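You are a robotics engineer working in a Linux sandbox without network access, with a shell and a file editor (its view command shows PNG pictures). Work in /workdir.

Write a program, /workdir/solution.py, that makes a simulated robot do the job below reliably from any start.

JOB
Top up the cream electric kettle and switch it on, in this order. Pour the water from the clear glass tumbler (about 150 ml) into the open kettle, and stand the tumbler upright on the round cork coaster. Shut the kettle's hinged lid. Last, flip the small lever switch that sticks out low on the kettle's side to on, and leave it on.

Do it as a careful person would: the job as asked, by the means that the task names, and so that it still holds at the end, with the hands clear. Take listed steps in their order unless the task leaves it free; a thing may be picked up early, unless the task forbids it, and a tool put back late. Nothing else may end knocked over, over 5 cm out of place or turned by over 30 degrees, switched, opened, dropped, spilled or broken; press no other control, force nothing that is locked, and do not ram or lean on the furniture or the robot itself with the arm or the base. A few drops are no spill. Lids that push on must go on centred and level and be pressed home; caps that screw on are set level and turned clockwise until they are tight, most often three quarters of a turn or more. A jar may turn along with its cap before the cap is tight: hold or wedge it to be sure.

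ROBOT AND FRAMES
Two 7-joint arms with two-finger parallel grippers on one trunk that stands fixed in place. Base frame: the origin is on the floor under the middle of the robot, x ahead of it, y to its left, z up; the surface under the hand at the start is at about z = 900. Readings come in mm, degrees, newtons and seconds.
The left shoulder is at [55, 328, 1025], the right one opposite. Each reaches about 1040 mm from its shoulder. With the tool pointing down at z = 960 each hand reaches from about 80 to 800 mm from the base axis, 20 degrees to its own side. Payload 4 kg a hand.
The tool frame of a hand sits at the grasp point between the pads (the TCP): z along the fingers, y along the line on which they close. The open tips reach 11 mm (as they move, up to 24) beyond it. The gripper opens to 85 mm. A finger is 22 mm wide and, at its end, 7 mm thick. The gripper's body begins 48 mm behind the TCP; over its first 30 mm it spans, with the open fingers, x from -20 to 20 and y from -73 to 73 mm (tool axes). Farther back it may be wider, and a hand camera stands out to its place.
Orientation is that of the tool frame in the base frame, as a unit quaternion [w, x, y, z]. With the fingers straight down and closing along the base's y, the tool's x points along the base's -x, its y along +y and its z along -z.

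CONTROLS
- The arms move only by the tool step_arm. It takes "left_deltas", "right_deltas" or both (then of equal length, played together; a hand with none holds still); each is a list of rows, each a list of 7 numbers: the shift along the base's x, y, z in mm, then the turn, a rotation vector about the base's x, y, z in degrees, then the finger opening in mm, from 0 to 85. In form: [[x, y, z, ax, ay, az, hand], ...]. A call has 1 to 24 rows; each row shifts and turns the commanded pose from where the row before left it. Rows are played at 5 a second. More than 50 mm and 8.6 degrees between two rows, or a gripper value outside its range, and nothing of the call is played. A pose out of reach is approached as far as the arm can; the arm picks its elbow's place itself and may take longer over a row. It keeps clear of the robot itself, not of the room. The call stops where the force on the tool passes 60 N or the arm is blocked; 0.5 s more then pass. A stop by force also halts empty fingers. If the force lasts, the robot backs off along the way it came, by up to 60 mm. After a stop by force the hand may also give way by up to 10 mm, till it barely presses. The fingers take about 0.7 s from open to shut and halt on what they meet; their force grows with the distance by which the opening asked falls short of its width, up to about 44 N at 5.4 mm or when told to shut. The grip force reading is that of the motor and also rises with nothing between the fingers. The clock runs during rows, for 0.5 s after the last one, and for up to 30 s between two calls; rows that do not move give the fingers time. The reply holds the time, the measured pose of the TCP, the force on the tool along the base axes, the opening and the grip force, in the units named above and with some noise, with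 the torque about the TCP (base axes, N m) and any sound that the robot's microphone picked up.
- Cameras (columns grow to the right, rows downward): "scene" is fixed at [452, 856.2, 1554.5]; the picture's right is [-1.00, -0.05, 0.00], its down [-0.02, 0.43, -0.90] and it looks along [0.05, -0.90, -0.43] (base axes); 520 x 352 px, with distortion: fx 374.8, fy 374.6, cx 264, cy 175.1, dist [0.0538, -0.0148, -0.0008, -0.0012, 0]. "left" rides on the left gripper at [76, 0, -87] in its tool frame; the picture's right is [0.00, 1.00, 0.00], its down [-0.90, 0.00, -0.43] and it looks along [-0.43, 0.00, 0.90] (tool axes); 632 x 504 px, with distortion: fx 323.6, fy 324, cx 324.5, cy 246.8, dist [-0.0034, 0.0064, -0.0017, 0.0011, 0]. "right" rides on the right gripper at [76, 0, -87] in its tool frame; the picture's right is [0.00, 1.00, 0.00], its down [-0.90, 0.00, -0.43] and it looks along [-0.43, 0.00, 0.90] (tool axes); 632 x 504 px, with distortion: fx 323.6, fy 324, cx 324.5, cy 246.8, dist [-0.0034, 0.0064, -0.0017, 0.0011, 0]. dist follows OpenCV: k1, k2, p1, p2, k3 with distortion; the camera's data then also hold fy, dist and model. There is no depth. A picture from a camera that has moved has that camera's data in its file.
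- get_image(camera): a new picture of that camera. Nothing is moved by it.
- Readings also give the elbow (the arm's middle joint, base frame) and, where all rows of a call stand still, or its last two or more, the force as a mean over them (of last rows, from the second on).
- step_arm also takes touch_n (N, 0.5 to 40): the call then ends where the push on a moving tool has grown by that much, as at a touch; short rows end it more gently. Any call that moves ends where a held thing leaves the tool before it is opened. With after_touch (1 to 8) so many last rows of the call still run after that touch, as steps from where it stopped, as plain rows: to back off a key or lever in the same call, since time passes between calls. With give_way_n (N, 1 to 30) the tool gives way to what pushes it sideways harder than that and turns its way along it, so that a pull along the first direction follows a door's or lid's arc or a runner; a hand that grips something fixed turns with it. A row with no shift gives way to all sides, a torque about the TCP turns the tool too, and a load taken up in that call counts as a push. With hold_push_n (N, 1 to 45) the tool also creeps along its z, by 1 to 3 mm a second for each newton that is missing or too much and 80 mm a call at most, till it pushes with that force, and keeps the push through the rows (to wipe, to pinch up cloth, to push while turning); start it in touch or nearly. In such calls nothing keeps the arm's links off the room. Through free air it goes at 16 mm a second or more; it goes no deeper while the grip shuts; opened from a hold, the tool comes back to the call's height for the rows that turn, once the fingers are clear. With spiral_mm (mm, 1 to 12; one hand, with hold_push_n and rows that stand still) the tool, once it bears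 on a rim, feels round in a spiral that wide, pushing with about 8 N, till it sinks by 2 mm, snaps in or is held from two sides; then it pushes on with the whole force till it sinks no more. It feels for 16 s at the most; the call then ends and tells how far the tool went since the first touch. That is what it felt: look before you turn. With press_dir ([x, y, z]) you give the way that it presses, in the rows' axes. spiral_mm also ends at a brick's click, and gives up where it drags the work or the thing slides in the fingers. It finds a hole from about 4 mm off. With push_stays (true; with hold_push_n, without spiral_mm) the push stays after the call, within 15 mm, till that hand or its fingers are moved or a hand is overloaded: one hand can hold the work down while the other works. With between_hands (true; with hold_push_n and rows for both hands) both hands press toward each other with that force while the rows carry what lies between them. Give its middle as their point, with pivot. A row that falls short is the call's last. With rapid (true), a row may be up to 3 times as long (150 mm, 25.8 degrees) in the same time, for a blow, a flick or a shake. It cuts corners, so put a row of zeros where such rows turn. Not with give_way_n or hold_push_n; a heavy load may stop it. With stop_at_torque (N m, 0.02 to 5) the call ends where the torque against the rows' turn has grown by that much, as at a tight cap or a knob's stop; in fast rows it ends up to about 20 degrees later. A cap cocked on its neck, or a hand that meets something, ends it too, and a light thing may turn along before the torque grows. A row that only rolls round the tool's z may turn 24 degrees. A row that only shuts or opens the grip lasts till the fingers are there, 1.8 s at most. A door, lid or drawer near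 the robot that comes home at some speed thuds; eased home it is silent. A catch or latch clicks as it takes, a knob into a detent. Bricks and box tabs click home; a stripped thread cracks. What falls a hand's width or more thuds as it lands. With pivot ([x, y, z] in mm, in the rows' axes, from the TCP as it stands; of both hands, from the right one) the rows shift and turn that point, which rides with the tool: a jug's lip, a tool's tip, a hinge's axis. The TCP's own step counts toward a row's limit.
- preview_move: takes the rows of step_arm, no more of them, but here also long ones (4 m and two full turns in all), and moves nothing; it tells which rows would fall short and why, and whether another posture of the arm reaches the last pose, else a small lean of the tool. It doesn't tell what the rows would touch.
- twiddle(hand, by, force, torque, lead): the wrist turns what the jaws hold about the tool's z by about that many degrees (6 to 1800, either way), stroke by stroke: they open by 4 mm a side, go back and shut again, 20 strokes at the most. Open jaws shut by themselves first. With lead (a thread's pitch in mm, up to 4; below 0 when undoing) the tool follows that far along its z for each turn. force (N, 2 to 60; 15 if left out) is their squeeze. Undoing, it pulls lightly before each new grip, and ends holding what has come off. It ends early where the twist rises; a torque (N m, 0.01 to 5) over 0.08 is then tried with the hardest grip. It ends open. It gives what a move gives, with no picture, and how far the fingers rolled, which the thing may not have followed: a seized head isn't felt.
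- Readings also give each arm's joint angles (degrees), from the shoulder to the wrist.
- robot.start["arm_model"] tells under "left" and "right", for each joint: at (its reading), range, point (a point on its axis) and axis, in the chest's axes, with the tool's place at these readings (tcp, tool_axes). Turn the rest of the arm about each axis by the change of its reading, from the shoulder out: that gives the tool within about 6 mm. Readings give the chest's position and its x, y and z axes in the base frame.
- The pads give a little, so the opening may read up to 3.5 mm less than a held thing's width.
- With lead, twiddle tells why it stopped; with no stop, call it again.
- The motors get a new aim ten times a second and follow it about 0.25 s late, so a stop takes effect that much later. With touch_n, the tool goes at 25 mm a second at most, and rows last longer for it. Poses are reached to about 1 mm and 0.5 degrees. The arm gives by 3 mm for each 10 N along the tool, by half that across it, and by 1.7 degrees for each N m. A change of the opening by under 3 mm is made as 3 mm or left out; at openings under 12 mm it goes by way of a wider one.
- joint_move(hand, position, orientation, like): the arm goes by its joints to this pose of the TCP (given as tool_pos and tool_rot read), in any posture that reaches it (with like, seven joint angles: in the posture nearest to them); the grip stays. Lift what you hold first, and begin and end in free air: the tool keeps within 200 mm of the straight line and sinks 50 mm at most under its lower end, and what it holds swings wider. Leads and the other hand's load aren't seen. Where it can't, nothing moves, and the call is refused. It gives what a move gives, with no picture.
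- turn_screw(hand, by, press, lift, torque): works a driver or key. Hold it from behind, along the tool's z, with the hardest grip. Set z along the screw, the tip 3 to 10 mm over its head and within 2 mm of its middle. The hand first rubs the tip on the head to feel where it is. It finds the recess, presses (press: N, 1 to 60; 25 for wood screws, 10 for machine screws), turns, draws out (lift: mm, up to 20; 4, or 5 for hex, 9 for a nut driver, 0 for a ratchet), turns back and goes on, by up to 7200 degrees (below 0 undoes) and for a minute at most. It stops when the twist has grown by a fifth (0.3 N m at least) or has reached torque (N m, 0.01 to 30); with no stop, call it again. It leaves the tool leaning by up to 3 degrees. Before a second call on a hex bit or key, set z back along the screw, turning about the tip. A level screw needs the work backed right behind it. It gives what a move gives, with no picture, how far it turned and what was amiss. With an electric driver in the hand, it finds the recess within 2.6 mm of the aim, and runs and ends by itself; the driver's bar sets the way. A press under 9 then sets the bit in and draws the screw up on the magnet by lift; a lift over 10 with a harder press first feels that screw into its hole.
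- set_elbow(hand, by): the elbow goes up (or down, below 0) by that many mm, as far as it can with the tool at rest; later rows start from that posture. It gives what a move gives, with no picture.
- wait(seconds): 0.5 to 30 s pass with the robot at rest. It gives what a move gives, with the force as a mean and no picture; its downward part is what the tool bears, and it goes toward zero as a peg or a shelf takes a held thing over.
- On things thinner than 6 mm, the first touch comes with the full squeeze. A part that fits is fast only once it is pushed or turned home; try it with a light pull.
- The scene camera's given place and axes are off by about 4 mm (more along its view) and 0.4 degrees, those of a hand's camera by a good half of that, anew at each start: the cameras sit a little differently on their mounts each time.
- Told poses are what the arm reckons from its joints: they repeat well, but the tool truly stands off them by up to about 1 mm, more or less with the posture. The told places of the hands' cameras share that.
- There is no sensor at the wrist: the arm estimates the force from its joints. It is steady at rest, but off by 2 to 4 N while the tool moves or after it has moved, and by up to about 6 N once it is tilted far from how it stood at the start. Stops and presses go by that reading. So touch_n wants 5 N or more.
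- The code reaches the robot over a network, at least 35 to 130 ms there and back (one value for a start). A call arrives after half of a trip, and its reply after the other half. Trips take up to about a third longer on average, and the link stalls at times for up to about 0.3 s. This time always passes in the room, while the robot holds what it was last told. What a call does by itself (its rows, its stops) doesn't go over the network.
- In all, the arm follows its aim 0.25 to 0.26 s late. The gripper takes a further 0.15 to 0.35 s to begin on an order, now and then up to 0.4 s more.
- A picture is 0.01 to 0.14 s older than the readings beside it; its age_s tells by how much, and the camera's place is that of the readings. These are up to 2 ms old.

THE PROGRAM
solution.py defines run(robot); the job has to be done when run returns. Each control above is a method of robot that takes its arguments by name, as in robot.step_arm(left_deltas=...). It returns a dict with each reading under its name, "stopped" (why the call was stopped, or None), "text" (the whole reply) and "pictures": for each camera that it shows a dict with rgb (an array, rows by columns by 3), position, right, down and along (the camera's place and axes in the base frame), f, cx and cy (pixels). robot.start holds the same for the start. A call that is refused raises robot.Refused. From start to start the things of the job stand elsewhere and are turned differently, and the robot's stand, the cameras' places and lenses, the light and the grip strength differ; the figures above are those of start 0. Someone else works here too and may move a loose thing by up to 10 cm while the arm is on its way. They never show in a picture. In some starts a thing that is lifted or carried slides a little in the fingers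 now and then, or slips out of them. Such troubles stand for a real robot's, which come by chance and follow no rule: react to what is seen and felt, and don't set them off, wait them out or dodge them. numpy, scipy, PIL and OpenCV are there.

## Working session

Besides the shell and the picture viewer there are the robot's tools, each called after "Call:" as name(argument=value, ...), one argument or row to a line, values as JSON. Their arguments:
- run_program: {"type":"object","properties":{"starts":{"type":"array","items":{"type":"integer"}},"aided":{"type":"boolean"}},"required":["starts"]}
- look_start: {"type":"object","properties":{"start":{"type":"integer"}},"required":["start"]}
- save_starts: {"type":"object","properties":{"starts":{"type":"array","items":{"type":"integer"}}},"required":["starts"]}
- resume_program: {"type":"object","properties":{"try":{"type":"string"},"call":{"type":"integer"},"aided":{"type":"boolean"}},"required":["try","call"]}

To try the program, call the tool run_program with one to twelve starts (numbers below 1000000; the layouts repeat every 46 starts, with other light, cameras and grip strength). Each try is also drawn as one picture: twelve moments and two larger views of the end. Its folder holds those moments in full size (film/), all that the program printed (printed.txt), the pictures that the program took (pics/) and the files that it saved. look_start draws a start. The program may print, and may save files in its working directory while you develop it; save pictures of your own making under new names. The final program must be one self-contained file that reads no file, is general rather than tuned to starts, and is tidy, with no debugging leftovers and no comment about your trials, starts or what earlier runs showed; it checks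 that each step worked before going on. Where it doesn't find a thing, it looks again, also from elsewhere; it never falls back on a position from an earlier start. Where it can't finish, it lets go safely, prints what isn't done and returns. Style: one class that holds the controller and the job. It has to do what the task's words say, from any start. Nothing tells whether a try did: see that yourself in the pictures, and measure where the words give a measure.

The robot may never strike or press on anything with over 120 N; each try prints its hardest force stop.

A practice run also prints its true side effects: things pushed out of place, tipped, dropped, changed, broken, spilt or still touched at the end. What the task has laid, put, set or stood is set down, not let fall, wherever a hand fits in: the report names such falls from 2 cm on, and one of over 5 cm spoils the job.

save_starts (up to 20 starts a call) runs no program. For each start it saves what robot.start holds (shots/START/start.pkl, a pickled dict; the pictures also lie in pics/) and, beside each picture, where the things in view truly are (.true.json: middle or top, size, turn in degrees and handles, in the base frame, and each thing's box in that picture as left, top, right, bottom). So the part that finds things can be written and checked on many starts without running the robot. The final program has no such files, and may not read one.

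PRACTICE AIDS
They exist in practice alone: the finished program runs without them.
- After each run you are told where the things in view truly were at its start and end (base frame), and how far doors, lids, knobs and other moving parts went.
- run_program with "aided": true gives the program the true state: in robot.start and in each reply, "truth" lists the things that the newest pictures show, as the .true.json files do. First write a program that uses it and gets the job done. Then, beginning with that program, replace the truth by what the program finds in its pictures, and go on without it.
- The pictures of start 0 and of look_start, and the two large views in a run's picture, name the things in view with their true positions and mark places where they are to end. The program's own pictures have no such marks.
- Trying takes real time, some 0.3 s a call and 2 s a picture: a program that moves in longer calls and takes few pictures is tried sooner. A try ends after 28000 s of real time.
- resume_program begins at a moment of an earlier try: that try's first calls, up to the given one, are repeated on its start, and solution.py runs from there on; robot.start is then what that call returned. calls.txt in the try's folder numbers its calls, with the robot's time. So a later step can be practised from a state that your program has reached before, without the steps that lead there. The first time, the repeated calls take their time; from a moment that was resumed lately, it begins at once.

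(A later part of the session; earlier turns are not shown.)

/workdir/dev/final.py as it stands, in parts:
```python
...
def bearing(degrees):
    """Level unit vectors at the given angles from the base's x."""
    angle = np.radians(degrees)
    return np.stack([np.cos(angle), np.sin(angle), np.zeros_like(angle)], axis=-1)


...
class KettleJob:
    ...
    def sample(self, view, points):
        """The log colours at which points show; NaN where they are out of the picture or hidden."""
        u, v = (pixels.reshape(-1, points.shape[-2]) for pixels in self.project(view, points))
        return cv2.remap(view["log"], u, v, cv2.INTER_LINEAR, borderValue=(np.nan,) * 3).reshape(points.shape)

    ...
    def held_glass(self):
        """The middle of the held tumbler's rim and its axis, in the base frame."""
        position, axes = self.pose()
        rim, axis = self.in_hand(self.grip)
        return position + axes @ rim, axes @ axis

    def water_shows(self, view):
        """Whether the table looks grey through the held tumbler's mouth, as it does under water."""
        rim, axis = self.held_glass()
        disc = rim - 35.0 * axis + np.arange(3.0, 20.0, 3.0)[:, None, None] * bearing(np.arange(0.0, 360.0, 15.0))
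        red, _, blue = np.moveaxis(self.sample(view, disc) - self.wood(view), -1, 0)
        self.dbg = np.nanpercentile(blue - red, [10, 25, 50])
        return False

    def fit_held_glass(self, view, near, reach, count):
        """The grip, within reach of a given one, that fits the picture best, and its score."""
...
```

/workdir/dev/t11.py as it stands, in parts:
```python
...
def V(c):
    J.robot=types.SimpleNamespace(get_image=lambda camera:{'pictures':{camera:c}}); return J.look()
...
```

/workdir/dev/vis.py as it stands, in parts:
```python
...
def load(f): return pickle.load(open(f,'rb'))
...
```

```bash
cd /workdir && cat dev/vision.py
```

```text
    # ---------------------------------------------------------------- pictures

    def look(self, camera="left"):
        """A new picture with its smoothed log colours, in which differences don't depend on the exposure."""
        picture = self.robot.get_image(camera=camera)["pictures"][camera]
        smooth = cv2.GaussianBlur(picture["rgb"].astype(np.float32), (0, 0), 0.7)
        return dict(picture, log=np.log(smooth + 10.0))

    @staticmethod
    def project(view, points):
        """The columns and rows at which points of the base frame show."""
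        axes = np.array([view["right"], view["down"], view["along"]], np.float32)
        local = (points - view["position"]).astype(np.float32) @ axes.T
        depth = np.maximum(local[..., 2], 1.0)
        x, y = np.clip(local[..., 0] / depth, -1.5, 1.5), np.clip(local[..., 1] / depth, -1.5, 1.5)
        k1, k2, p1, p2, k3 = (float(k) for k in view.get("dist", np.zeros(5)))
        r2 = x * x + y * y
        gain = 1 + r2 * (k1 + r2 * (k2 + r2 * k3))
        u = float(view["f"]) * (x * gain + 2 * p1 * x * y + p2 * (r2 + 2 * x * x)) + float(view["cx"])
        v = float(view.get("fy", view["f"])) * (y * gain + p1 * (r2 + 2 * y * y) + 2 * p2 * x * y) + float(view["cy"])
        return u, v

    def sample(self, view, points):
        """The log colours at which points show; NaN where they are out of the picture or hidden."""
        u, v = (pixels.reshape(-1, points.shape[-2]) for pixels in self.project(view, points))
        return cv2.remap(view["log"], u, v, cv2.INTER_LINEAR, borderValue=(np.nan,) * 3).reshape(points.shape)

    def hiding(self, view, *bodies):
        """The picture without what is seen at or through convex bodies, each given by points."""
        hidden = np.zeros(view["log"].shape[:2], np.uint8)
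        for points in bodies:
            pixels = np.column_stack(self.project(view, points)).round().astype(np.int32)
            cv2.fillConvexPoly(hidden, cv2.convexHull(pixels), 1)
        return dict(view, log=np.where(hidden[..., None], np.float32(np.nan), view["log"]))

    def without_fingers(self, view):
        """The picture without the hand's own open fingers and body."""
        position, axes = self.pose()
        finger = np.array([[x, y, z] for x in (-14.0, 14.0) for y, z in ((40.0, 13.0), (54.0, 13.0), (80.0, -45.0), (25.0, -45.0))])
        palm = np.array([[x, y, -45.0] for x in (-40.0, 24.0) for y in (-80.0, 80.0)])
        return self.hiding(view, *(position + body @ axes.T for body in (finger, finger * [1.0, -1.0, 1.0], palm)))

    @staticmethod
    def sideways(view, points, tangents):
        """Unit steps that cross an outline squarely as the camera sees it."""
        return unit(np.cross(tangents, points - view["position"]))

    @staticmethod
    def squash(contrast, scale):
        """Contrast brought into -1..1, so that no single bright spot decides; unseen points count as 0."""
        return np.nan_to_num(np.tanh(contrast / scale))

    def top_view(self, view, z, step=1.0):
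        """The searched area as if seen from straight above, sharp at height z, in pixels of so many mm."""
        grid = np.stack(np.meshgrid(*map(np.arange, AREA_LOW, AREA_HIGH, [step, step]), indexing="ij"), axis=-1)
        return self.sample(view, at_height(grid, z))

    def wood(self, view):
        """The log colour of the table's top in a picture."""
        return np.nanmedian(self.top_view(view, TABLE, 10.0), axis=(0, 1))

    def is_pale(self, view, colours):
        return np.mean(colours - self.wood(view), axis=-1) > 0.7

    @staticmethod
    def round_every_pixel(image, radii, response):
        """For each pixel as a centre, the mean all round it of response(the image at each radius)."""
        total, directions = 0.0, bearing(np.arange(0.0, 360.0, 10.0))
        for dx, dy, _ in directions:
            shifts = [np.float32([[1, 0, -radius * dy], [0, 1, -radius * dx]]) for radius in radii]
            total += response(*(cv2.warpAffine(image, shift, image.shape[1::-1], borderValue=(np.nan,) * 3) for shift in shifts))
        return total / len(directions)

    @staticmethod
    def peaks(scores, count):
        """The places of the highest separate peaks of a map of the searched area."""
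        rows, columns = np.nonzero(scores == cv2.dilate(scores, np.ones((25, 25), np.uint8)))
        best = np.argsort(-scores[rows, columns])[:count]
        return AREA_LOW + np.column_stack([rows[best], columns[best]])

    # ---------------------------------------------------------------- the tumbler in a picture

    def rim_line(self, inner, middle, outer):
        """How far a strip lies below both its sides in any of the rim's cues."""
        return np.maximum(self.squash(np.max(np.minimum(inner, outer) - middle, axis=-1), 0.12), 0.0)

    def rim_score(self, view, centres, axes):
        """How well circles of the tumbler's size, given by centre and axis, lie on its rim in the picture."""
        first = unit(np.cross(axes, view["right"]))
        angles = np.radians(np.arange(0.0, 360.0, 7.5))[:, None]
        spokes = np.cos(angles) * first[..., None, :] + np.sin(angles) * np.cross(axes, first)[..., None, :]
        points = centres[:, None] + GLASS_RADIUS * spokes
        half_width = 1.7 + np.linalg.norm(centres[0] - view["position"]) / 300.0
        step = half_width * self.sideways(view, points, np.cross(axes[..., None, :], spokes))
        return self.rim_line(*(self.sample(view, points + side * step) @ RIM_CUES for side in (-1, 0, 1))).mean(axis=1)

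    def fit_standing_glass(self, view, near, reach):
        """The foot of an upright tumbler within reach of a place, and its score."""
        span = np.array([reach, reach, 3.0])
        foot, score = maximise(lambda feet: self.rim_score(view, feet + UP * GLASS_HEIGHT, UP),
                               near - span, near + span, 400 + int(10 * reach ** 2))
        return at_height(foot, near[2]), score

    def glass_peaks(self, view):
        """The places in a picture that look most like a standing tumbler; cups and the like are pale inside."""
        image = self.top_view(view, TABLE + GLASS_HEIGHT)
        rims = self.round_every_pixel(image @ RIM_CUES, GLASS_RADIUS + np.array([-3.0, 0.0, 3.0]), self.rim_line)
        pale = cv2.blur(self.is_pale(view, image).astype(np.float32), (55, 55))
        return at_height(self.peaks(rims * (1.0 - 0.7 * pale), 3), TABLE)

    @staticmethod
    def in_hand(grips):
        """The middle of the held tumbler's rim and its axis, in the tool frame.

        A grip is how far the rim lies above, ahead of and beside the grasp point, and how far the tumbler leans back.
        """
        above, ahead, aside, lean = np.moveaxis(np.asarray(grips)[..., None], -2, 0)
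        pitch = np.radians(GRASP_PITCH + lean)
        axis = np.cos(pitch) * [1.0, 0.0, 0.0] - np.sin(pitch) * [0.0, 0.0, 1.0]
        return above * axis + ahead * np.cross(axis, [0.0, 1.0, 0.0]) + aside * [0.0, 1.0, 0.0], axis

    def held_glass(self):
        """The middle of the held tumbler's rim and its axis, in the base frame."""
        position, axes = self.pose()
        rim, axis = self.in_hand(self.grip)
        return position + axes @ rim, axes @ axis

    def water_shows(self, view):
        """Whether the table looks grey through the held tumbler's mouth, as it does under water."""
        rim, axis = self.held_glass()
        disc = rim - 35.0 * axis + np.arange(3.0, 20.0, 3.0)[:, None, None] * bearing(np.arange(0.0, 360.0, 15.0))
        red, _, blue = np.moveaxis(self.sample(view, disc) - self.wood(view), -1, 0)
        self.dbg = np.nanpercentile(blue - red, [10, 25, 50])
        return False

    def fit_held_glass(self, view, near, reach, count):
        """The grip, within reach of a given one, that fits the picture best, and its score."""
        position, axes = self.pose()

        def score(grips):
            rims, axis = self.in_hand(grips)
            return self.rim_score(view, position + rims @ axes.T, axis @ axes.T)

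        return maximise(score, near - reach, near + reach, count)

    @staticmethod
    def glass_body(foot):
        """Points round an upright tumbler, with a little to spare."""
        spokes = bearing(np.arange(0.0, 360.0, 15.0))
        return np.vstack([foot + spokes * (GLASS_FOOT_RADIUS + 3.0), foot + UP * GLASS_HEIGHT + spokes * (GLASS_RADIUS + 3.0)])

    # ---------------------------------------------------------------- the coaster in a picture

    def fit_coaster(self, view, near, reach):
        """The middle of a disc of light cork of the coaster's size near a place, and its score."""
        spokes = bearing(np.arange(0.0, 360.0, 5.0))

        def outline(middles):
            middles = at_height(middles, COASTER_TOP - 1.0)[:, None]
            inner, outer = (self.sample(view, middles + spokes * (COASTER_RADIUS + side))[..., 0] for side in (-2.5, 2.5))
            return self.squash(inner - outer, 0.6).sum(axis=1) / np.maximum(np.isfinite(inner - outer).sum(axis=1), 24)

        middle, score = maximise(outline, near[:2] - reach, near[:2] + reach, 300 + int(reach ** 2))
        middle = at_height(middle, COASTER_TOP)
        face = self.sample(view, middle + np.arange(10.0, COASTER_RADIUS - 2.0, 3.0)[:, None, None] * spokes)
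        face = face[np.isfinite(face[..., 0])]
        if len(face) < 30:
            return middle, 0.0
        columns = view["log"].shape[1]
        grey = np.log(view["rgb"][-12:, 2 * columns // 5:3 * columns // 5].mean(axis=(0, 1)) + 3.0)  # the gripper's body
        red, _, blue = np.median(face, axis=0) - grey
        return middle, score * float(np.clip((red - blue - 0.1) / 0.15, 0.0, 1.0))

    def spot_coaster(self, view):
        """The middle of the likeliest coaster anywhere in the picture, and its score."""
        image = np.ascontiguousarray(self.top_view(view, COASTER_TOP)[..., 0])
        scores = self.round_every_pixel(image, COASTER_RADIUS + np.array([-3.0, 3.0]),
                                        lambda inner, outer: self.squash(inner - outer, 0.6))
        return max((self.fit_coaster(view, peak, 4.0) for peak in self.peaks(scores, 6)), key=lambda fit: fit[1])

    def cork_shows(self, view, middle):
        """Whether it is mostly lighter than the table where the coaster should lie, even through the tumbler."""
        face = middle + np.arange(4.0, COASTER_RADIUS - 4.0, 4.0)[:, None, None] * bearing(np.arange(0.0, 360.0, 10.0))
        rise = self.sample(view, face)[..., 0] - self.wood(view)[0]
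        return np.sum(rise > 0.3) > 0.5 * np.isfinite(rise).sum()

    # ---------------------------------------------------------------- the kettle in a picture

    @staticmethod
    def on_body(places, angles, heights, outward=0.0):
        """Points on the wall of kettles that stand at the given places."""
        heights = np.broadcast_to(heights, np.broadcast_shapes(np.shape(angles), np.shape(heights)))[..., None]
        radii = MOUTH_RADIUS + BODY_TAPER * (MOUTH_Z - heights) + outward
        return at_height(places[:, :2], 0.0)[:, None] + bearing(angles) * radii + UP * heights

    def lighter(self, view, light, dark):
        """For each guess, how much lighter the picture is at the first points than at the second."""
        return self.squash((self.sample(view, light) - self.sample(view, dark))[..., :2].mean(axis=-1), 0.8)

    def body_score(self, view, places, gap):
        """How well the cream body's foot, rim and flanks show at the places, probed at a gap either side."""
        to_camera = view["position"] - at_height(places[:, :2], 0.0)
        facing = bearing_of(to_camera)[:, None]
        front = facing + np.linspace(-55.0, 55.0, 16)
        foot = self.lighter(view, self.on_body(places, front, BODY_FOOT_Z + 2.0 * gap),
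                            self.on_body(places, front, BODY_FOOT_Z - gap, 0.5 * gap))
        rim = self.lighter(view, self.on_body(places, front, MOUTH_Z - 5.0 - 1.5 * gap),
                           self.on_body(places, front, MOUTH_Z, -4.0 - gap))
        heights = np.tile(np.linspace(BODY_FOOT_Z + 15.0, MOUTH_Z - 25.0, 10), 2)
        apex_radius = MOUTH_RADIUS + BODY_TAPER * (MOUTH_Z - view["position"][2])
        graze = np.degrees(np.arccos(np.clip(apex_radius / np.hypot(*to_camera.T[:2]), -1.0, 1.0)))
        edges = facing + graze[:, None] * np.repeat([-1.0, 1.0], 10)
        flanks = self.lighter(view, self.on_body(places, edges, heights, -gap), self.on_body(places, edges, heights, gap))
        return np.hstack([foot, rim, flanks]).mean(axis=1)

    def heading_score(self, view, poses):
        """How well the dark gauge window and the handle show for guesses of x, y and the handle's bearing."""
        yaws = poses[:, 2:]
        heights = np.linspace(GAUGE_Z[0] + 5.0, GAUGE_Z[1] - 5.0, 10)
        gauge = 0.0
        for angle, inward in zip(GAUGE_ANGLES, (1.0, -1.5)):
            light, dark = (self.on_body(poses, yaws + angle + side * inward, heights) for side in (-2.0, 1.0))
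            faces_camera = np.sum((view["position"] - dark) * bearing(yaws + angle), axis=-1) > 20.0
            gauge += (self.lighter(view, light, dark) * faces_camera).mean(axis=1)
        spine = (at_height(poses[:, :2], 0.0)[:, None] + HANDLE_RADIUS * bearing(yaws)
                 + UP * np.linspace(*HANDLE_Z, 8)[:, None])
        across = self.sideways(view, spine, UP)
        handle = sum(self.lighter(view, spine + side * (HANDLE_HALF_WIDTH + 4.0) * across,
                                  spine + side * (HANDLE_HALF_WIDTH - 3.0) * across).mean(axis=1) for side in (-1, 1))
        return (2.0 * gauge + handle) / 6.0

    def fit_kettle(self, view, low, high):
        """The kettle's axis within a box, its handle's bearing, and the scores of the two."""
        place, _ = maximise(lambda places: self.body_score(view, places, 7.0), low, high, 12000)
        place, body = maximise(lambda places: self.body_score(view, places, 2.5), place - 10.0, place + 10.0, 400)
        yaw, heading = maximise(lambda yaws: self.heading_score(view, np.hstack([np.tile(place, (len(yaws), 1)), yaws])),
                                [-180.0], [180.0], 1000)
        return at_height(place, 0.0), float(yaw[0]), body, heading

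    def lamp_is_lit(self, view):
        """Whether a small bright dot shows on the dark paddle of the switch."""
        steps = np.arange(-8.0, 8.5, 1.0)
        centres = self.by_kettle(LEVER_ANGLE, LAMP_RADIUS, LAMP_Z) + at_height(np.dstack(np.meshgrid(steps, steps)), 0.0)
        spokes = bearing(np.arange(0.0, 360.0, 45.0))
        dot, ring = (self.sample(view, centres[..., None, :] + radius * spokes)[..., 2] for radius in (1.5, 6.5))
        return bool(np.any(dot.min(axis=-1) - ring.max(axis=-1) > 0.35))
```

```bash
cd /workdir && cat dev/job.py
```

```text
    # ---------------------------------------------------------------- finding things

    def look_from(self, lookout):
        position, heading, pitch = lookout
        self.travel(position, pointing(heading, pitch))
        return self.look()

    def survey(self):
        """Look the table over and find all that the job needs."""
        self.unfold()
        for lookout in TABLE_LOOKOUTS[:3]:
            self.table_views.append(self.without_fingers(self.look_from(lookout)))
        self.table_views.append(self.without_fingers(self.find_kettle()))
        self.find_coaster(self.table_views)
        self.find_glass(self.table_views)
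        disc = self.coaster + (COASTER_RADIUS + 6.0) * bearing(np.arange(0.0, 360.0, 15.0))
        self.table_views = [self.hiding(view, self.glass_body(self.glass), disc) for view in self.table_views]

    def find_kettle(self):
        """Find where the kettle stands and how it is turned; give the picture that showed it."""
        for lookout in KETTLE_LOOKOUTS:
            view = self.look_from(lookout)
            place, handle, body_score, handle_score = self.fit_kettle(view, KETTLE_AREA_LOW, KETTLE_AREA_HIGH)
            if body_score > 0.45 and handle_score > 0.3:
                second = other, _, other_score, _ = self.fit_kettle(self.look("right"), place[:2] - 12.0, place[:2] + 12.0)
                self.kettle = (place + other) / 2.0 if other_score > 0.55 else place
                self.handle, self.kettle_from_right = handle, second
                return view
        raise RuntimeError("the kettle isn't found")

    def kettle_has_moved(self):
        """Whether the right camera now sees the kettle somewhere else; if so, its place is brought up to date."""
        before, _, score_before, _ = self.kettle_from_right
        now = place, _, score, _ = self.fit_kettle(self.look("right"), before[:2] - 120.0, before[:2] + 120.0)
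        if apart(place, before) < 10.0 or score < 0.8 * score_before:
            return False
        self.kettle, self.kettle_from_right = self.kettle + place - before, now
        return True

    def lookout_over(self, place):
        """A lookout that shows a place from close by, through the tumbler's mouth if that is held."""
        heading = self.easy_heading(place)
        return at_height(place, CARRY_Z + 30.0) - 110.0 * bearing(heading), heading, 47.0

    def find_coaster(self, views):
        """Find the coaster in the given pictures, or else round its last place, or else from the lookouts."""
        nearby = [] if self.coaster is None else self.coaster + 70.0 * bearing(np.arange(45.0, 360.0, 90.0))
        lookouts = [*map(self.lookout_over, nearby), *TABLE_LOOKOUTS[::-1]]
        middle, score = max(map(self.spot_coaster, views), key=lambda fit: fit[1])
        while True:
            if 0.3 < score < 0.55 and apart(middle, self.kettle) > 250.0:
                middle, score = self.spot_coaster(self.look_from(self.lookout_over(middle)))
            if score >= 0.55:
                break
            if not lookouts:
                raise RuntimeError("the coaster isn't found")
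            middle, score = self.spot_coaster(self.look_from(lookouts.pop(0)))
        self.coaster = middle

    def find_glass(self, views, ruled_out=()):
        """Take the likeliest place of the tumbler in the given pictures, with more from the lookouts while in doubt."""
        views, lookouts = list(views), list(TABLE_LOOKOUTS)
        places = [place for view in views for place in self.glass_peaks(view)]
        while True:
            rated = [self.rate_glass(views, place) for place in places
                     if apart(place, self.kettle) > 170.0 and all(apart(place, wrong) > 15.0 for wrong in ruled_out)]
            foot, evidence = max(rated, key=lambda rating: rating[1], default=(None, 0.0))
            if evidence > 0.3 or not lookouts:
                break
            views.append(self.look_from(lookouts.pop(0)))
            places.extend(self.glass_peaks(views[-1]))
        if evidence < 0.1:
            raise RuntimeError("the tumbler isn't found standing on the table")
        self.glass = foot

    def rate_glass(self, views, place):
        """The best foot of a tumbler near a place, and how much the pictures together speak for it."""
        fits = [self.fit_standing_glass(view, self.floor_at(place), 6.0) for view in views]
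        foot = max(fits, key=lambda fit: fit[1])[0]
        inside = foot + GLASS_HEIGHT * UP + np.arange(8.0, 30.0, 4.0)[:, None, None] * bearing(np.arange(0.0, 360.0, 20.0))
        pale = [self.is_pale(view, self.sample(view, inside)).mean() for view in views]
        return foot, sum(max(score - 0.3, 0.0) for _, score in fits) - 0.3 * sum(share ** 2 for share in pale)

    def floor_at(self, place):
        return at_height(place, COASTER_TOP if apart(place, self.coaster) < COASTER_RADIUS else TABLE)

    def by_kettle(self, angle, radius, z):
        return at_height(self.kettle + radius * bearing(self.handle + angle), z)

    # ---------------------------------------------------------------- choosing the way to a place

    def easy_heading(self, place):
        """The heading in which the hand lies best at a place: the nearer the shoulder, the more to the right."""
        reach = at_height(place - self.shoulder, 0.0)
        offset = np.interp(np.linalg.norm(reach), [200.0, 400.0, 600.0, 750.0], [80.0, 53.0, 30.0, 16.0])
        return float(bearing_of(reach) - offset)

    def cluttered(self, points):
        """Where something other than the brown table showed in all survey pictures; glare shifts from one to the next."""
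        rises = np.array([self.sample(view, points)[..., 2] - self.wood(view)[2] for view in self.table_views])
        return (np.fmin.reduce(rises) > 0.7) & (np.isfinite(rises).sum(axis=0) > 1)

    def clear_heading(self, place):
        """The heading, near the easy one, in which the hand keeps best clear of what stands round a place."""
        easy = self.easy_heading(place)
        headings = easy + np.arange(-15.0, 66.0, 2.5)
        back, aside = (grid.ravel() for grid in np.meshgrid(np.arange(-20.0, 260.0, 5.0), np.arange(-100.0, 101.0, 5.0)))
        depth = np.clip((np.interp(back, *HAND_OUTLINE) + 25.0 - np.abs(aside)) / 25.0, 0.0, 1.5)
        points = at_height(place, TABLE + 50.0) - back[:, None] * bearing(headings)[:, None] \
            + aside[:, None] * bearing(headings + 90.0)[:, None]
        cramped = apart(place - WRIST_BACK * bearing(headings), self.shoulder) < 300.0
        costs = self.cluttered(points) @ depth ** 2 + 0.15 * np.abs(headings - easy) + 1000.0 * cramped
        return float(headings[np.argmin(costs)])

    def turn_over(self, place, heading):
        """Where a heading is far from the easy one, pass over the place in the easy one; the wrist turns freely there."""
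        easy = self.easy_heading(place)
        if abs(heading - easy) > 15.0:
            self.travel(at_height(place, CARRY_Z), pointing(easy, GRASP_PITCH))

    # ---------------------------------------------------------------- handling the tumbler

    def is_holding(self):
        return self.opening == SHUT and 62.0 < self.readings["left_width"] < 82.0

    def pick_up(self):
        """Take the tumbler and lift it to carrying height, seeking it anew whenever it isn't where it was."""
        missed = []
        for _ in range(6):
            if self.close_in() and self.take_hold():
                return
            missed.append(self.glass)
            self.find_glass([self.look()], [place for place in missed if sum(apart(place, np.array(missed)) < 15.0) > 1])
        raise RuntimeError("the tumbler can't be picked up")

    def close_in(self):
        """Bring the open fingers round the tumbler, looking at each stage; back away if it isn't there."""
        heading = self.clear_heading(self.glass)
        axes = pointing(heading, GRASP_PITCH)
        self.turn_over(self.glass, heading)
        for stage, (back, up) in enumerate(APPROACH):
            pose = self.glass + (GRASP_HEIGHT + up) * UP - back * bearing(heading), axes
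            if stage == 0:
                self.travel(*pose)
            elif not self.play([pose], 20.0 if stage == 1 else 8.0, **({"touch_n": 9.0} if stage > 1 else {})):
                break
            foot, score = self.fit_standing_glass(self.look(), self.glass, 14.0 if stage == 0 else 7.0)
            if score < 0.5 or not self.is_at(*pose):
                break
            self.glass = foot
        else:
            return True
        self.back_away(APPROACH[:stage])
        return False

    def back_away(self, stages=APPROACH[:-1]):
        """Leave the tumbler's place the way the hand came."""
        position, axes = self.pose()
        ahead = unit(at_height(axes[:, 2], 0.0))
        back_now, up_now = APPROACH[len(stages)]
        if stages:
            self.move([(position + (back_now - back) * ahead + (up - up_now) * UP, axes) for back, up in stages[::-1]], 15.0)

    def take_hold(self):
        """Shut the fingers, note how the tumbler sits in them and lift it; let go again if it doesn't come along."""
        self.set_fingers(SHUT)
        position, axes = self.pose()
        heading = float(bearing_of(axes[:, 2]))
        if self.is_holding():
            ahead = (self.glass - position) @ bearing(heading)
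            self.grip = np.array([self.glass[2] + GLASS_HEIGHT - position[2], ahead, 0.0, 0.0])
            self.grip_seen, _ = self.fit_held_glass(self.look(), self.grip, np.array([6.0, 5.0, 4.0, 3.0]), 3000)
            self.grip_width = self.readings["left_width"]
            lifted = self.play([(position + 20.0 * UP, axes)], 7.0) and self.play([(at_height(position, CARRY_Z), axes)], 20.0)
            if lifted and self.is_holding():
                self.turn_over(position, heading)
                return True
        self.let_go()
        return False

    def check_grip(self):
        """Make sure that the tumbler is still held and see if it has slid, which its taper shows in the width."""
        if not self.is_holding():
            raise RuntimeError("the tumbler has slipped out of the fingers")
        view = self.look()
        _, unmoved_score = self.fit_held_glass(view, self.grip_seen, np.array([1.5, 1.5, 1.0, 1.5]), 200)
        slide = np.array([(self.grip_width - self.readings["left_width"]) / WIDTH_PER_MM, 0.0, 0.0, 0.0])
        seen, score = self.fit_held_glass(view, self.grip_seen + slide, np.array([12.0, 14.0, 2.0, 16.0]), 12000)
        if score > max(unmoved_score + 0.12, 0.5):
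            self.grip, self.grip_seen, self.grip_width = self.grip + seen - self.grip_seen, seen, self.readings["left_width"]

    def holding_pose(self, rim, axes):
        """The hand's pose that brings the middle of the tumbler's rim to a point."""
        return rim - axes @ self.in_hand(self.grip)[0], axes

    def standing_pose(self, foot, heading):
        """The hand's pose that holds the tumbler upright with its foot at a point."""
        return self.holding_pose(foot + GLASS_HEIGHT * UP, pointing(heading, max(GRASP_PITCH + self.grip[3], 10.0)))

    def set_down(self, place, heading):
        """Lower the tumbler from just over a place till it stands, and let go of it."""
        self.check_grip()
        self.move([self.standing_pose(place + 18.0 * UP, heading)], 10.0)
        if not self.feel_down(self.standing_pose(place, heading)[0][2] - 14.0, 6.0):
            raise RuntimeError("the tumbler finds nothing to stand on")
        self.glass = place
        self.let_go()

    def let_go(self):
        self.set_fingers(OPEN)
        self.grip = None
        self.back_away()

    def put_back(self):
        """Stand the tumbler where it was taken from."""
        heading = self.clear_heading(self.glass)
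        self.turn_over(self.glass, heading)
        self.travel(at_height(self.glass, CARRY_Z), pointing(heading, GRASP_PITCH))
        self.set_down(self.glass, heading)

    def with_tumbler(self, attempt):
        """Make attempts with the tumbler in hand till one works, taking it up again whenever it has left the hand."""
        for _ in range(4):
            if not self.is_holding():
                self.pick_up()
            try:
                if attempt():
                    return
            except RuntimeError:
                if self.grip is None or self.is_holding():
                    raise
                self.grip = None
                self.leave_kettle()
                self.set_fingers(OPEN)
                self.find_glass([self.look()])
        raise RuntimeError("it didn't work at several attempts")

    # ---------------------------------------------------------------- pouring

    def pouring_pose(self, tilt):
        """The hand's pose with the tumbler tipped toward the hinge and its lip over the kettle's mouth.

        The lip sinks as the tumbler's foot rises, and the hand veers to keep its camera clear of the open lid.
        """
        toward = self.handle + np.interp(tilt, [55.0, 90.0, 118.0], [2.0, -20.0, -26.0])
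        height = np.interp(tilt, [0.0, 30.0, 45.0, 60.0, 90.0, 118.0], [112.0, 100.0, 86.0, 70.0, 50.0, 42.0])
        lip = at_height(self.kettle, MOUTH_Z + height) - 18.0 * bearing(toward) + 6.0 * bearing(toward - 90.0)
        tipped = turn(bearing(toward + 90.0), tilt)
        return self.holding_pose(lip - GLASS_RADIUS * tipped @ bearing(toward), tipped @ pointing(toward + 88.0, GRASP_PITCH))

    def waiting_pose(self):
        """The hand's pose in free air on its way to and from the kettle."""
        return self.by_kettle(-76.0, 320.0, TABLE + 230.0), pointing(self.handle + 90.0, GRASP_PITCH)

    def leave_kettle(self):
        """Where the hand is by the kettle, draw it back to where there is room, level again."""
        position, axes = self.pose()
        if apart(position, self.kettle) < 190.0:
            clear = position + 25.0 * UP - 150.0 * bearing(self.handle + 90.0)
            self.move([(clear, axes), (clear, self.waiting_pose()[1])], 25.0)
            self.travel(*self.waiting_pose())

    def carry_to_kettle(self):
        """Bring the tumbler up to the kettle; stop and tell if it has slid too far in the fingers to pour from."""
        position, level = self.waiting_pose()
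        beside = self.pouring_pose(0.0)[0] + 20.0 * UP - 150.0 * bearing(self.handle + 90.0)
        for station in (None, position, beside):
            if station is not None:
                self.travel(station, level)
            self.check_grip()
            above, ahead, _, lean = self.grip
            if not (14.0 < above < 66.0 and abs(ahead) < 13.0 and abs(lean) < 15.0):
                return False
        return True

    def pour(self):
        """Empty the held tumbler into the kettle; tell whether it was upended over the mouth and is seen to be empty."""
        if not self.carry_to_kettle():
            self.leave_kettle()
            self.put_back()
            return False
        self.kettle_has_moved()
        self.move([self.pouring_pose(0.0)])
        if self.kettle_has_moved():
            self.move([self.pouring_pose(0.0)])
        for tilts in (np.arange(5.0, 41.0, 5.0), np.arange(42.0, 81.0, 2.0), np.arange(83.0, 119.0, 2.9)):
            self.check_grip()
            self.move([self.pouring_pose(tilt) for tilt in tilts], 8.0)
        self.note(self.robot.wait(seconds=2.0))
        self.check_grip()
        rim, axis = self.held_glass()
        upended = axis[2] < -0.2 and apart(rim, self.kettle) < MOUTH_RADIUS
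        self.move([self.pouring_pose(tilt) for tilt in np.arange(112.0, -1.0, -7.0)], 30.0)
        self.leave_kettle()
        self.check_grip()
        return upended and not self.water_shows(self.look())

    # ---------------------------------------------------------------- the coaster

    def hover_over_coaster(self):
        """Look where the coaster lies now and bring the held tumbler just over it; give the hand's heading."""
        for _ in range(3):
            view = self.look_from(self.lookout_over(self.coaster))
            self.check_grip()
            middle, score = self.fit_coaster(view, self.coaster, 25.0)
            if score > 0.5:
                self.coaster = middle
                break
            self.find_coaster([view])
        heading = self.clear_heading(self.coaster)
        self.turn_over(self.coaster, heading)
        self.travel(at_height(self.coaster, CARRY_Z), pointing(heading, GRASP_PITCH))
        self.check_grip()
        self.move([self.standing_pose(self.coaster + 40.0 * UP, heading)])
        return heading

    def stand_on_coaster(self):
        """Set the held tumbler on the coaster; tell whether it is then seen to stand there."""
        heading = self.hover_over_coaster()
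        if not self.cork_shows(self.look(), self.coaster):
            self.move([(at_height(self.coaster, CARRY_Z), pointing(heading, GRASP_PITCH))])
            self.turn_over(self.coaster, heading)
            heading = self.hover_over_coaster()
        self.set_down(self.coaster, heading)
        return self.glass_is_on_coaster()

    def glass_is_on_coaster(self):
        view = self.look()
        self.glass, glass_score = self.fit_standing_glass(view, self.glass, 14.0)
        if glass_score < 0.5:
            self.find_glass([view])
            view = self.look()
        view = self.hiding(view, self.glass_body(self.glass))
        self.coaster, coaster_score = self.fit_coaster(view, self.coaster, 25.0)
        if coaster_score < 0.4:
            self.find_coaster([view])
        self.glass = self.floor_at(self.glass)
        return apart(self.glass, self.coaster) < COASTER_RADIUS - GLASS_FOOT_RADIUS - 2.0

    # ---------------------------------------------------------------- lid and switch

    def shut_lid(self):
        """Tip the lid over with the shut fingers, follow it down and press it home; its height tells that it is shut."""
        for _ in range(3):
            self.find_kettle()
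            self.set_fingers(SHUT)
            axes = pointing(self.handle + 95.0, 32.0)
            hinge = self.by_kettle(0.0, HINGE_RADIUS, HINGE_Z) + 28.0 * bearing(self.handle - 90.0) - 20.0 * axes[:, 2]
            arc = [(hinge - 92.0 * turn(bearing(self.handle + 90.0), angle) @ bearing(self.handle), axes)
                   for angle in (110.0, *np.arange(107.0, 69.0, -2.5), *np.arange(60.0, 14.0, -9.0))]
            self.travel(arc[0][0] - 70.0 * axes[:, 2], axes)
            self.move(arc[:1], 25.0)
            shut_z = LID_TOP - (axes @ FINGERTIP)[2]
            is_shut = (self.play(arc[1:], 20.0, touch_n=18.0) and self.feel_down(shut_z - 20.0, 8.0)
                       and self.pose()[0][2] < shut_z + 4.0)
            self.move([(self.pose()[0] + 50.0 * UP - 50.0 * axes[:, 2], axes)], 25.0)
            if is_shut:
                return
        raise RuntimeError("the lid doesn't shut")

    def switch_on(self):
        """Press the lever's paddle down with the shut fingers till its lamp is lit."""
        for depth in (8.0, 10.0, 12.0):
            self.find_kettle()
            axes = pointing(self.handle + 82.0, 40.0)
            touch = self.by_kettle(LEVER_ANGLE, PADDLE_RADIUS, PADDLE_Z) - axes @ FINGERTIP
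            ready = touch + 30.0 * UP - 90.0 * axes[:, 2]
            self.travel(at_height(ready, CARRY_Z + 40.0), axes)
            self.move([(ready, axes), (touch + 10.0 * UP, axes)])
            self.play([(touch - depth * UP, axes)], 2.0, touch_n=13.0)
            self.move([(touch + 20.0 * UP, axes), (ready, axes)])
            is_on = self.lamp_is_lit(self.look())
            self.move([(at_height(ready, CARRY_Z + 40.0), axes)], 30.0)
            if is_on:
                return
        raise RuntimeError("the kettle's lamp stays dark")

    # ---------------------------------------------------------------- the job

    def withdraw(self):
        """Stand down a tumbler that is still held, and take the hand up and away from everything."""
        if self.is_holding():
            self.leave_kettle()
            self.put_back()
        position, axes = self.pose()
        if position[2] < CARRY_Z:
            self.move([(at_height(position, CARRY_Z) - 30.0 * unit(at_height(axes[:, 2], 0.0)), axes)])
        position, heading, pitch = KETTLE_LOOKOUTS[0]
        self.travel(position, pointing(heading, pitch))

    def run(self):
        steps = [("pour the water into the kettle", lambda: self.with_tumbler(self.pour)),
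                 ("stand the tumbler on the coaster", lambda: self.with_tumbler(self.stand_on_coaster)),
                 ("shut the lid", self.shut_lid),
                 ("switch the kettle on", self.switch_on)]
        try:
            self.survey()
            while steps:
                steps[0][1]()
                print("Done:", steps.pop(0)[0])
        except (RuntimeError, self.robot.Refused) as trouble:
            print(f"Stopped, as {trouble}. Not done:", "; ".join(name for name, _ in steps))
        try:
            self.withdraw()
        except (RuntimeError, self.robot.Refused) as trouble:
            print(f"The hand isn't withdrawn, as {trouble}.")
```

```bash
cd /workdir && cat dev/t11.py dev/build.py dev/show.py dev/sub.py dev/wrap.py; ls runs; ls runs/015_start46
```

```text
import sys,glob,json,time,types; sys.path.insert(0,'dev')
from vis import load,tr,trueK,proj
exec(open('dev/final.py').read())
np.set_printoptions(precision=2,suppress=True,linewidth=200)
st=load('shots/0/start.pkl'); J=KettleJob(types.SimpleNamespace(start=st))
def V(c):
    J.robot=types.SimpleNamespace(get_image=lambda camera:{'pictures':{camera:c}}); return J.look()
def pose(c):
    s=c['state']; w,x,y,z=s['left_tool_rot']; return np.array(s['left_tool_pos']),Rotation.from_quat([x,y,z,w]).as_matrix()
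import sys
s=open('dev/main.py').read()
s=s.replace('    #MOTION\n',open('dev/motion.py').read()).replace('    #VISION\n',open('dev/vision.py').read()+'\n').replace('    #JOB\n',open('dev/job.py').read())
open('dev/final.py','w').write(s)
if len(sys.argv)>1 and sys.argv[1]=='final': open('solution.py','w').write(s)
elif len(sys.argv)>1: open('solution.py','w').write(s+''.join(open(f'dev/{a}.py').read() for a in sys.argv[1:]))
import sys,pickle,cv2,numpy as np
ims=[]
for f in sys.argv[2:]:
    im=pickle.load(open(f,'rb'))['rgb'][:,:,::-1] if f.endswith('pkl') else cv2.imread(f)
    im=(255*(im/255.)**0.7).astype(np.uint8); cv2.putText(im,f.split('/')[-1][:-4],(5,16),0,0.5,(0,255,255),1); ims.append(im)
h=max(i.shape[0] for i in ims); w=max(i.shape[1] for i in ims)
ims=[cv2.copyMakeBorder(i,0,h-i.shape[0],0,w-i.shape[1],0) for i in ims]
n=3 if len(ims)>4 or len(ims)==3 else min(2,len(ims))
while len(ims)%n: ims.append(ims[0]*0)
cv2.imwrite(sys.argv[1],np.vstack([np.hstack(ims[i:i+n]) for i in range(0,len(ims),n)]))
def sub(f,a,b):
    f='/workdir/dev/'+f+'.py'; s=open(f).read(); assert s.count(a)==1,(f,a,s.count(a)); open(f,'w').write(s.replace(a,b))


import pickle, time, functools
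np.set_printoptions(precision=0, suppress=True, linewidth=200)
class Spy:
    def __init__(s, r):
        s.r=r; s.start=r.start; s.Refused=r.Refused; s.n=0; s.truth=r.start.get('truth'); s.last={}; s.state=dict(r.start)
    def get(s,name,key='centre'):
        for t in s.truth or []:
            if t['name']==name and key in t: return t
    def __getattr__(s, name):
        def call(**k):
            s.n+=1
            try: r=getattr(s.r,name)(**k)
            except s.Refused as e:
                print(f'#{s.n} REFUSED',name,k.get('position'),e); raise
            if r.get('truth'): s.truth=r['truth']
            if name=='get_image':
                c=k['camera']; p=dict(r['pictures'][c]); p['state']={a:b for a,b in s.state.items() if a not in('pictures','arm_model','truth')}; p['truth']=s.truth
                import inspect
                who=[f.function for f in inspect.stack()[2:6] if f.function not in('look','look_from','w')][0]
                pickle.dump(p,open(f'{s.n:03d}_{who}_{c}.pkl','wb'))
            else:
                s.state.update(r); h=k.get('hand','left'); T=s.get('tumbler'); tt=''
                if T:
                    w,x,y,z=s.state['left_tool_rot']; R=Rotation.from_quat([x,y,z,w]).as_matrix(); d=R.T@(np.array(T['centre'])-s.state['left_tool_pos'])
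                    if np.linalg.norm(d)<60: tt=f" in{d} tilt{T['tilt']}"
                print(f"#{s.n} {name[:5]} t{r['t']:.0f} p{np.array(r[h+'_tool_pos'])} q{np.array(r[h+'_joint angles'])} F{np.array(r[h+'_contact_force'])} w{r[h+'_width']} e{r[h+'_elbow'][2]:.0f}{tt}",(r['stopped'] or '')[:150],r.get('heard') or '')
            for nm,key in(('tumbler','centre'),('coaster','top'),('electric kettle','centre')):
                t=s.get(nm,key)
                if t:
                    p=np.array(t[key]); q=s.last.get(nm); s.last[nm]=p
                    if q is not None and np.linalg.norm(p-q)>8 and not(nm=='tumbler' and 60<s.state['left_width']<82): print(f'   !!MOVED {nm} {q}->{p} tilt {t.get("tilt")}')
            return r
        return call
def logged(name, fmt):
    f=getattr(KettleJob,name)
    def w(self,*a,**k):
        r=f(self,*a,**k)
        try: m=fmt(self,r,a)
        except Exception as e: m='? '+repr(e)
        if m: print('     ',name,m)
        return r
    setattr(KettleJob,name,w)
def err(J,p,name,key='centre'):
    t=J.robot.get(name,key); return np.round(p[:2]-t[key][:2],0) if t else p[:2]
def kerr(J,p):
    t=J.robot.get('kettle lid','pivot'); return (p-(np.array(t['pivot'])-62*bearing(-140.)))[:2] if t else p[:2]
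import inspect
def caller(): return [f.function for f in inspect.stack()[3:5]]
logged('fit_standing_glass',lambda J,r,a:'' if {'rate_glass'}&set(caller()) else f"{err(J,r[0],'tumbler')} {r[1]:.2f}")
logged('rate_glass',lambda J,r,a:f"{err(J,r[0],'tumbler')} {r[1]:.2f}" if r[1]>.08 else '')
logged('fit_coaster',lambda J,r,a:'' if a[2]==4. else f"{err(J,r[0],'coaster','top')} {r[1]:.2f} {getattr(J,'dbg','')}")
logged('spot_coaster',lambda J,r,a:f"{err(J,r[0],'coaster','top')} {r[1]:.2f}")
logged('fit_kettle',lambda J,r,a:f"{kerr(J,r[0])} {r[1]+140:.1f} {r[2]:.2f} {r[3]:.2f}")
logged('fit_held_glass',lambda J,r,a:f"{r[0]} {r[1]:.2f}")
logged('check_grip',lambda J,r,a:f"{J.grip}")
logged('clear_heading',lambda J,r,a:f"{a[0]} easy {J.easy_heading(a[0]):.0f} -> {r:.0f}")
logged('lamp_is_lit',lambda J,r,a:f"{r}")
def run(robot):
    t0=time.process_time(); KettleJob(Spy(robot)).run(); print('cpu',round(time.process_time()-t0)); print(' '*3000)
logged('cork_shows',lambda J,r,a:f"{r}")
logged('water_shows',lambda J,r,a:f"{r}")
003_start3
004_start3
005_start3
006_start3
007_start13
007_start20
007_start26
007_start33
007_start4
007_start7
008_start13
008_start26
009_start0
009_start1
009_start2
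009_start5
009_start6
009_start8
010_start10
010_start11
010_start12
010_start14
010_start15
010_start16
010_start17
010_start18
010_start3
010_start4
010_start7
010_start9
011_start19
011_start20
011_start21
011_start22
011_start23
011_start24
011_start25
011_start26
011_start27
011_start28
011_start29
011_start30
012_start31
012_start32
012_start34
012_start9
013_start17
013_start19
013_start22
013_start3
013_start4
013_start7
014_start28
014_start30
014_start32
014_start4
015_start46
015_start47
015_start48
015_start51
015_start52
015_start54
015_start57
015_start59
015_start79
015_start81
004_survey_left.pkl
007_survey_left.pkl
010_survey_left.pkl
013_find_kettle_left.pkl
014_find_kettle_right.pkl
018_close_in_left.pkl
020_close_in_left.pkl
022_close_in_left.pkl
024_close_in_left.pkl
026_take_hold_left.pkl
029_check_grip_left.pkl
033_check_grip_left.pkl
036_check_grip_left.pkl
037_kettle_has_moved_right.pkl
039_kettle_has_moved_right.pkl
040_check_grip_left.pkl
042_check_grip_left.pkl
044_check_grip_left.pkl
047_check_grip_left.pkl
052_check_grip_left.pkl
053_pour_left.pkl
056_hover_over_coaster_left.pkl
057_check_grip_left.pkl
060_check_grip_left.pkl
062_stand_on_coaster_left.pkl
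063_check_grip_left.pkl
069_glass_is_on_coaster_left.pkl
073_find_kettle_left.pkl
074_find_kettle_right.pkl
085_find_kettle_left.pkl
086_find_kettle_right.pkl
092_switch_on_left.pkl
calls.txt
film
film.png
pics
printed.txt
solution.py
```

```bash
cd /workdir && cat > dev/t23.py <<'E'
exec(open('dev/t11.py').read())
fs=[]
for d in sorted(glob.glob('runs/015_*')):
    full=sorted(glob.glob(d+'/*_check_grip_left.pkl'))[1]; emp=sorted(glob.glob(d+'/*_pour_left.pkl'))[0]
    out=[]
    for f in (full,emp):
        c=load(f); J.readings.update(c['state']); v=V(c)
        J.grip=np.array([48.,0,0,0])
        J.grip,s=J.fit_held_glass(v,J.grip,np.array([25.,14,3,10]),20000)
        J.water_shows(v); out.append((J.grip.round(),round(s,2),J.dbg))
    print(d,*out[0],'|',*out[1]); fs+=[full,emp]
open('dev/fs.txt','w').write(' '.join(fs))
E
python3 dev/t23.py; python3 dev/show.py dev/m1.png $(cut -d' ' -f1,2,5,6,9,10 dev/fs.txt)
```

```text
runs/015_start46 [48.  3.  2.  3.] 0.9 [0.01 0.02 0.04] | [49.  3.  1.  2.] 0.87 [-0.23 -0.15 -0.07]
runs/015_start47 [45.  2.  1.  2.] 0.91 [0.   0.02 0.03] | [54.  3. -0. -0.] 0.89 [-0.26 -0.17 -0.07]
runs/015_start48 [45.  3. -1.  1.] 0.85 [-0.    0.01  0.02] | [44.  3. -2.  1.] 0.76 [-0.24 -0.17 -0.1 ]
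runs/015_start51 [23.  1.  1.  1.] 0.91 [0.1  0.15 0.22] | [23.  2.  0.  1.] 0.9 [-0.13 -0.09 -0.02]
runs/015_start52 [48.  2.  2.  2.] 0.92 [-0.01  0.01  0.02] | [48.  2.  1.  1.] 0.9 [-0.19 -0.13 -0.06]
runs/015_start54 [49.  3. -1.  2.] 0.91 [-0.01  0.    0.01] | [48.  4. -1.  2.] 0.89 [-0.26 -0.19 -0.13]
runs/015_start57 [46.  5.  0.  2.] 0.88 [-0.02 -0.01  0.01] | [46.  6. -1.  2.] 0.84 [-0.22 -0.15 -0.07]
runs/015_start59 [49.  2.  0.  1.] 0.88 [0.01 0.02 0.03] | [49.  1.  0.  1.] 0.86 [-0.21 -0.15 -0.1 ]
runs/015_start79 [47.  2. -2.  1.] 0.86 [-0.01  0.    0.01] | [52.  5. -3. -1.] 0.88 [-0.21 -0.14 -0.02]
runs/015_start81 [46.  3.  1.  2.] 0.88 [-0.04 -0.03 -0.01] | [47.  2. -0.  1.] 0.82 [-0.19 -0.15 -0.11]
```

View /workdir/dev/m1.png

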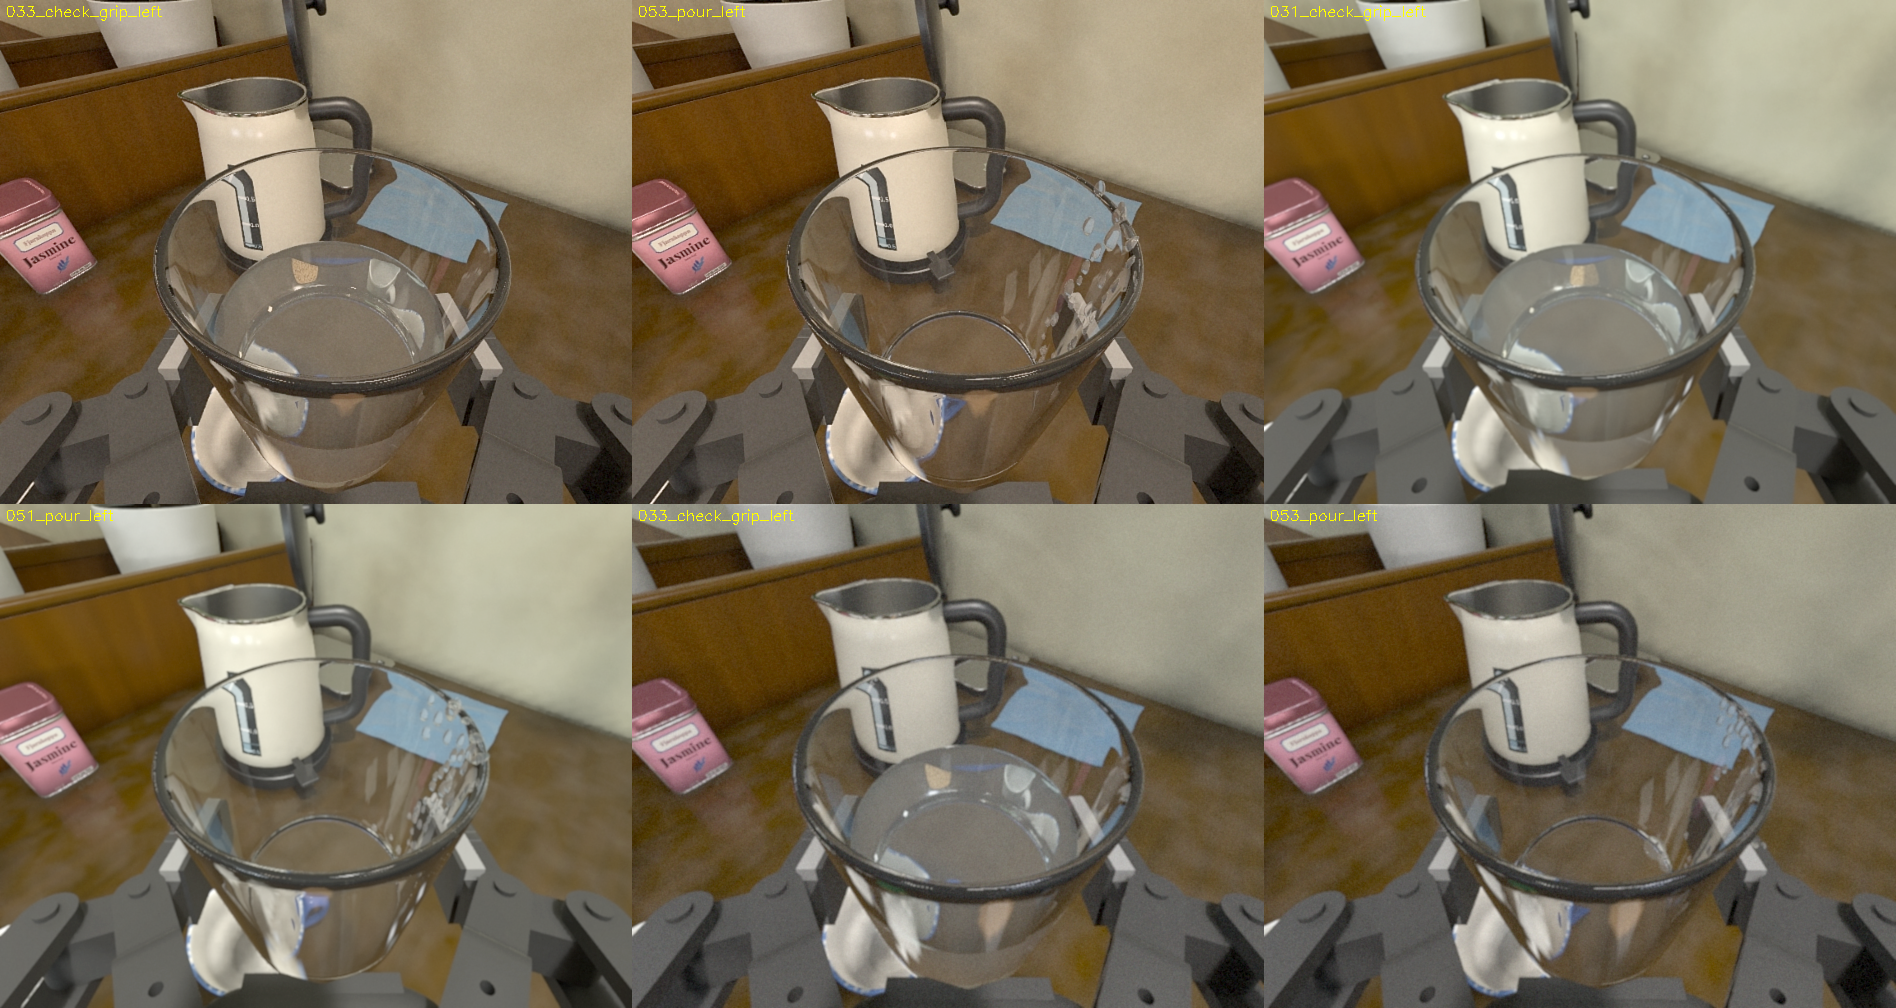

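```bash
cd /workdir && cat > dev/t23.py <<'E'
exec(open('dev/t11.py').read())
def tint(v):
    rim, axis = J.held_glass()
    disc = rim - 35.0 * axis + np.arange(3.0, 20.0, 3.0)[:, None, None] * bearing(np.arange(0.0, 360.0, 15.0))
    columns = v["log"].shape[1]
    grey = np.log(v["rgb"][-12:, 2 * columns // 5:3 * columns // 5].mean(axis=(0, 1)) + 3.0)
    red,_,blue=np.moveaxis(J.sample(v,disc),-1,0)
    return np.nanpercentile(red-blue,[50,75,90]), np.nanpercentile(red-blue-grey[0]+grey[2],[50,75,90])
for d in sorted(glob.glob('runs/015_*')):
    full=sorted(glob.glob(d+'/*_check_grip_left.pkl'))[1]; emp=sorted(glob.glob(d+'/*_pour_left.pkl'))[0]
    out=[]
    for f in (full,emp):
        c=load(f); J.readings.update(c['state']); v=V(c)
        J.grip=np.array([48.,0,0,0])
        J.grip,s=J.fit_held_glass(v,J.grip,np.array([25.,14,3,10]),20000)
        out.append(tint(v))
    print(d,*out[0],'|',*out[1], out[1][0]-out[0][0])
E
python3 dev/t23.py
```

```text
runs/015_start46 [0.32 0.34 0.35] [0.   0.01 0.03] | [0.63 0.7  0.79] [0.31 0.38 0.47] [0.3  0.37 0.44]
runs/015_start47 [0.2  0.21 0.23] [0.05 0.06 0.08] | [0.48 0.57 0.66] [0.33 0.42 0.51] [0.27 0.36 0.43]
runs/015_start48 [0.17 0.18 0.19] [0.03 0.04 0.04] | [0.44 0.51 0.58] [0.3  0.37 0.44] [0.27 0.33 0.4 ]
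runs/015_start51 [0.11 0.18 0.23] [-0.07 -0.    0.05] | [0.55 0.62 0.66] [0.37 0.44 0.48] [0.44 0.44 0.43]
runs/015_start52 [0.14 0.16 0.17] [0.09 0.1  0.11] | [0.48 0.55 0.61] [0.44 0.5  0.56] [0.34 0.39 0.44]
runs/015_start54 [0.18 0.19 0.2 ] [0.01 0.02 0.03] | [0.47 0.53 0.6 ] [0.29 0.35 0.41] [0.29 0.34 0.4 ]
runs/015_start57 [0.2  0.22 0.23] [0.01 0.02 0.03] | [0.53 0.61 0.69] [0.35 0.43 0.51] [0.33 0.39 0.46]
runs/015_start59 [0.09 0.11 0.12] [0.06 0.07 0.08] | [0.34 0.39 0.45] [0.3  0.35 0.41] [0.25 0.28 0.33]
runs/015_start79 [0.14 0.14 0.15] [0.06 0.07 0.08] | [0.37 0.49 0.56] [0.3  0.41 0.49] [0.24 0.34 0.41]
runs/015_start81 [0.29 0.3  0.31] [0.02 0.04 0.05] | [0.59 0.63 0.67] [0.32 0.37 0.41] [0.3  0.33 0.36]
```

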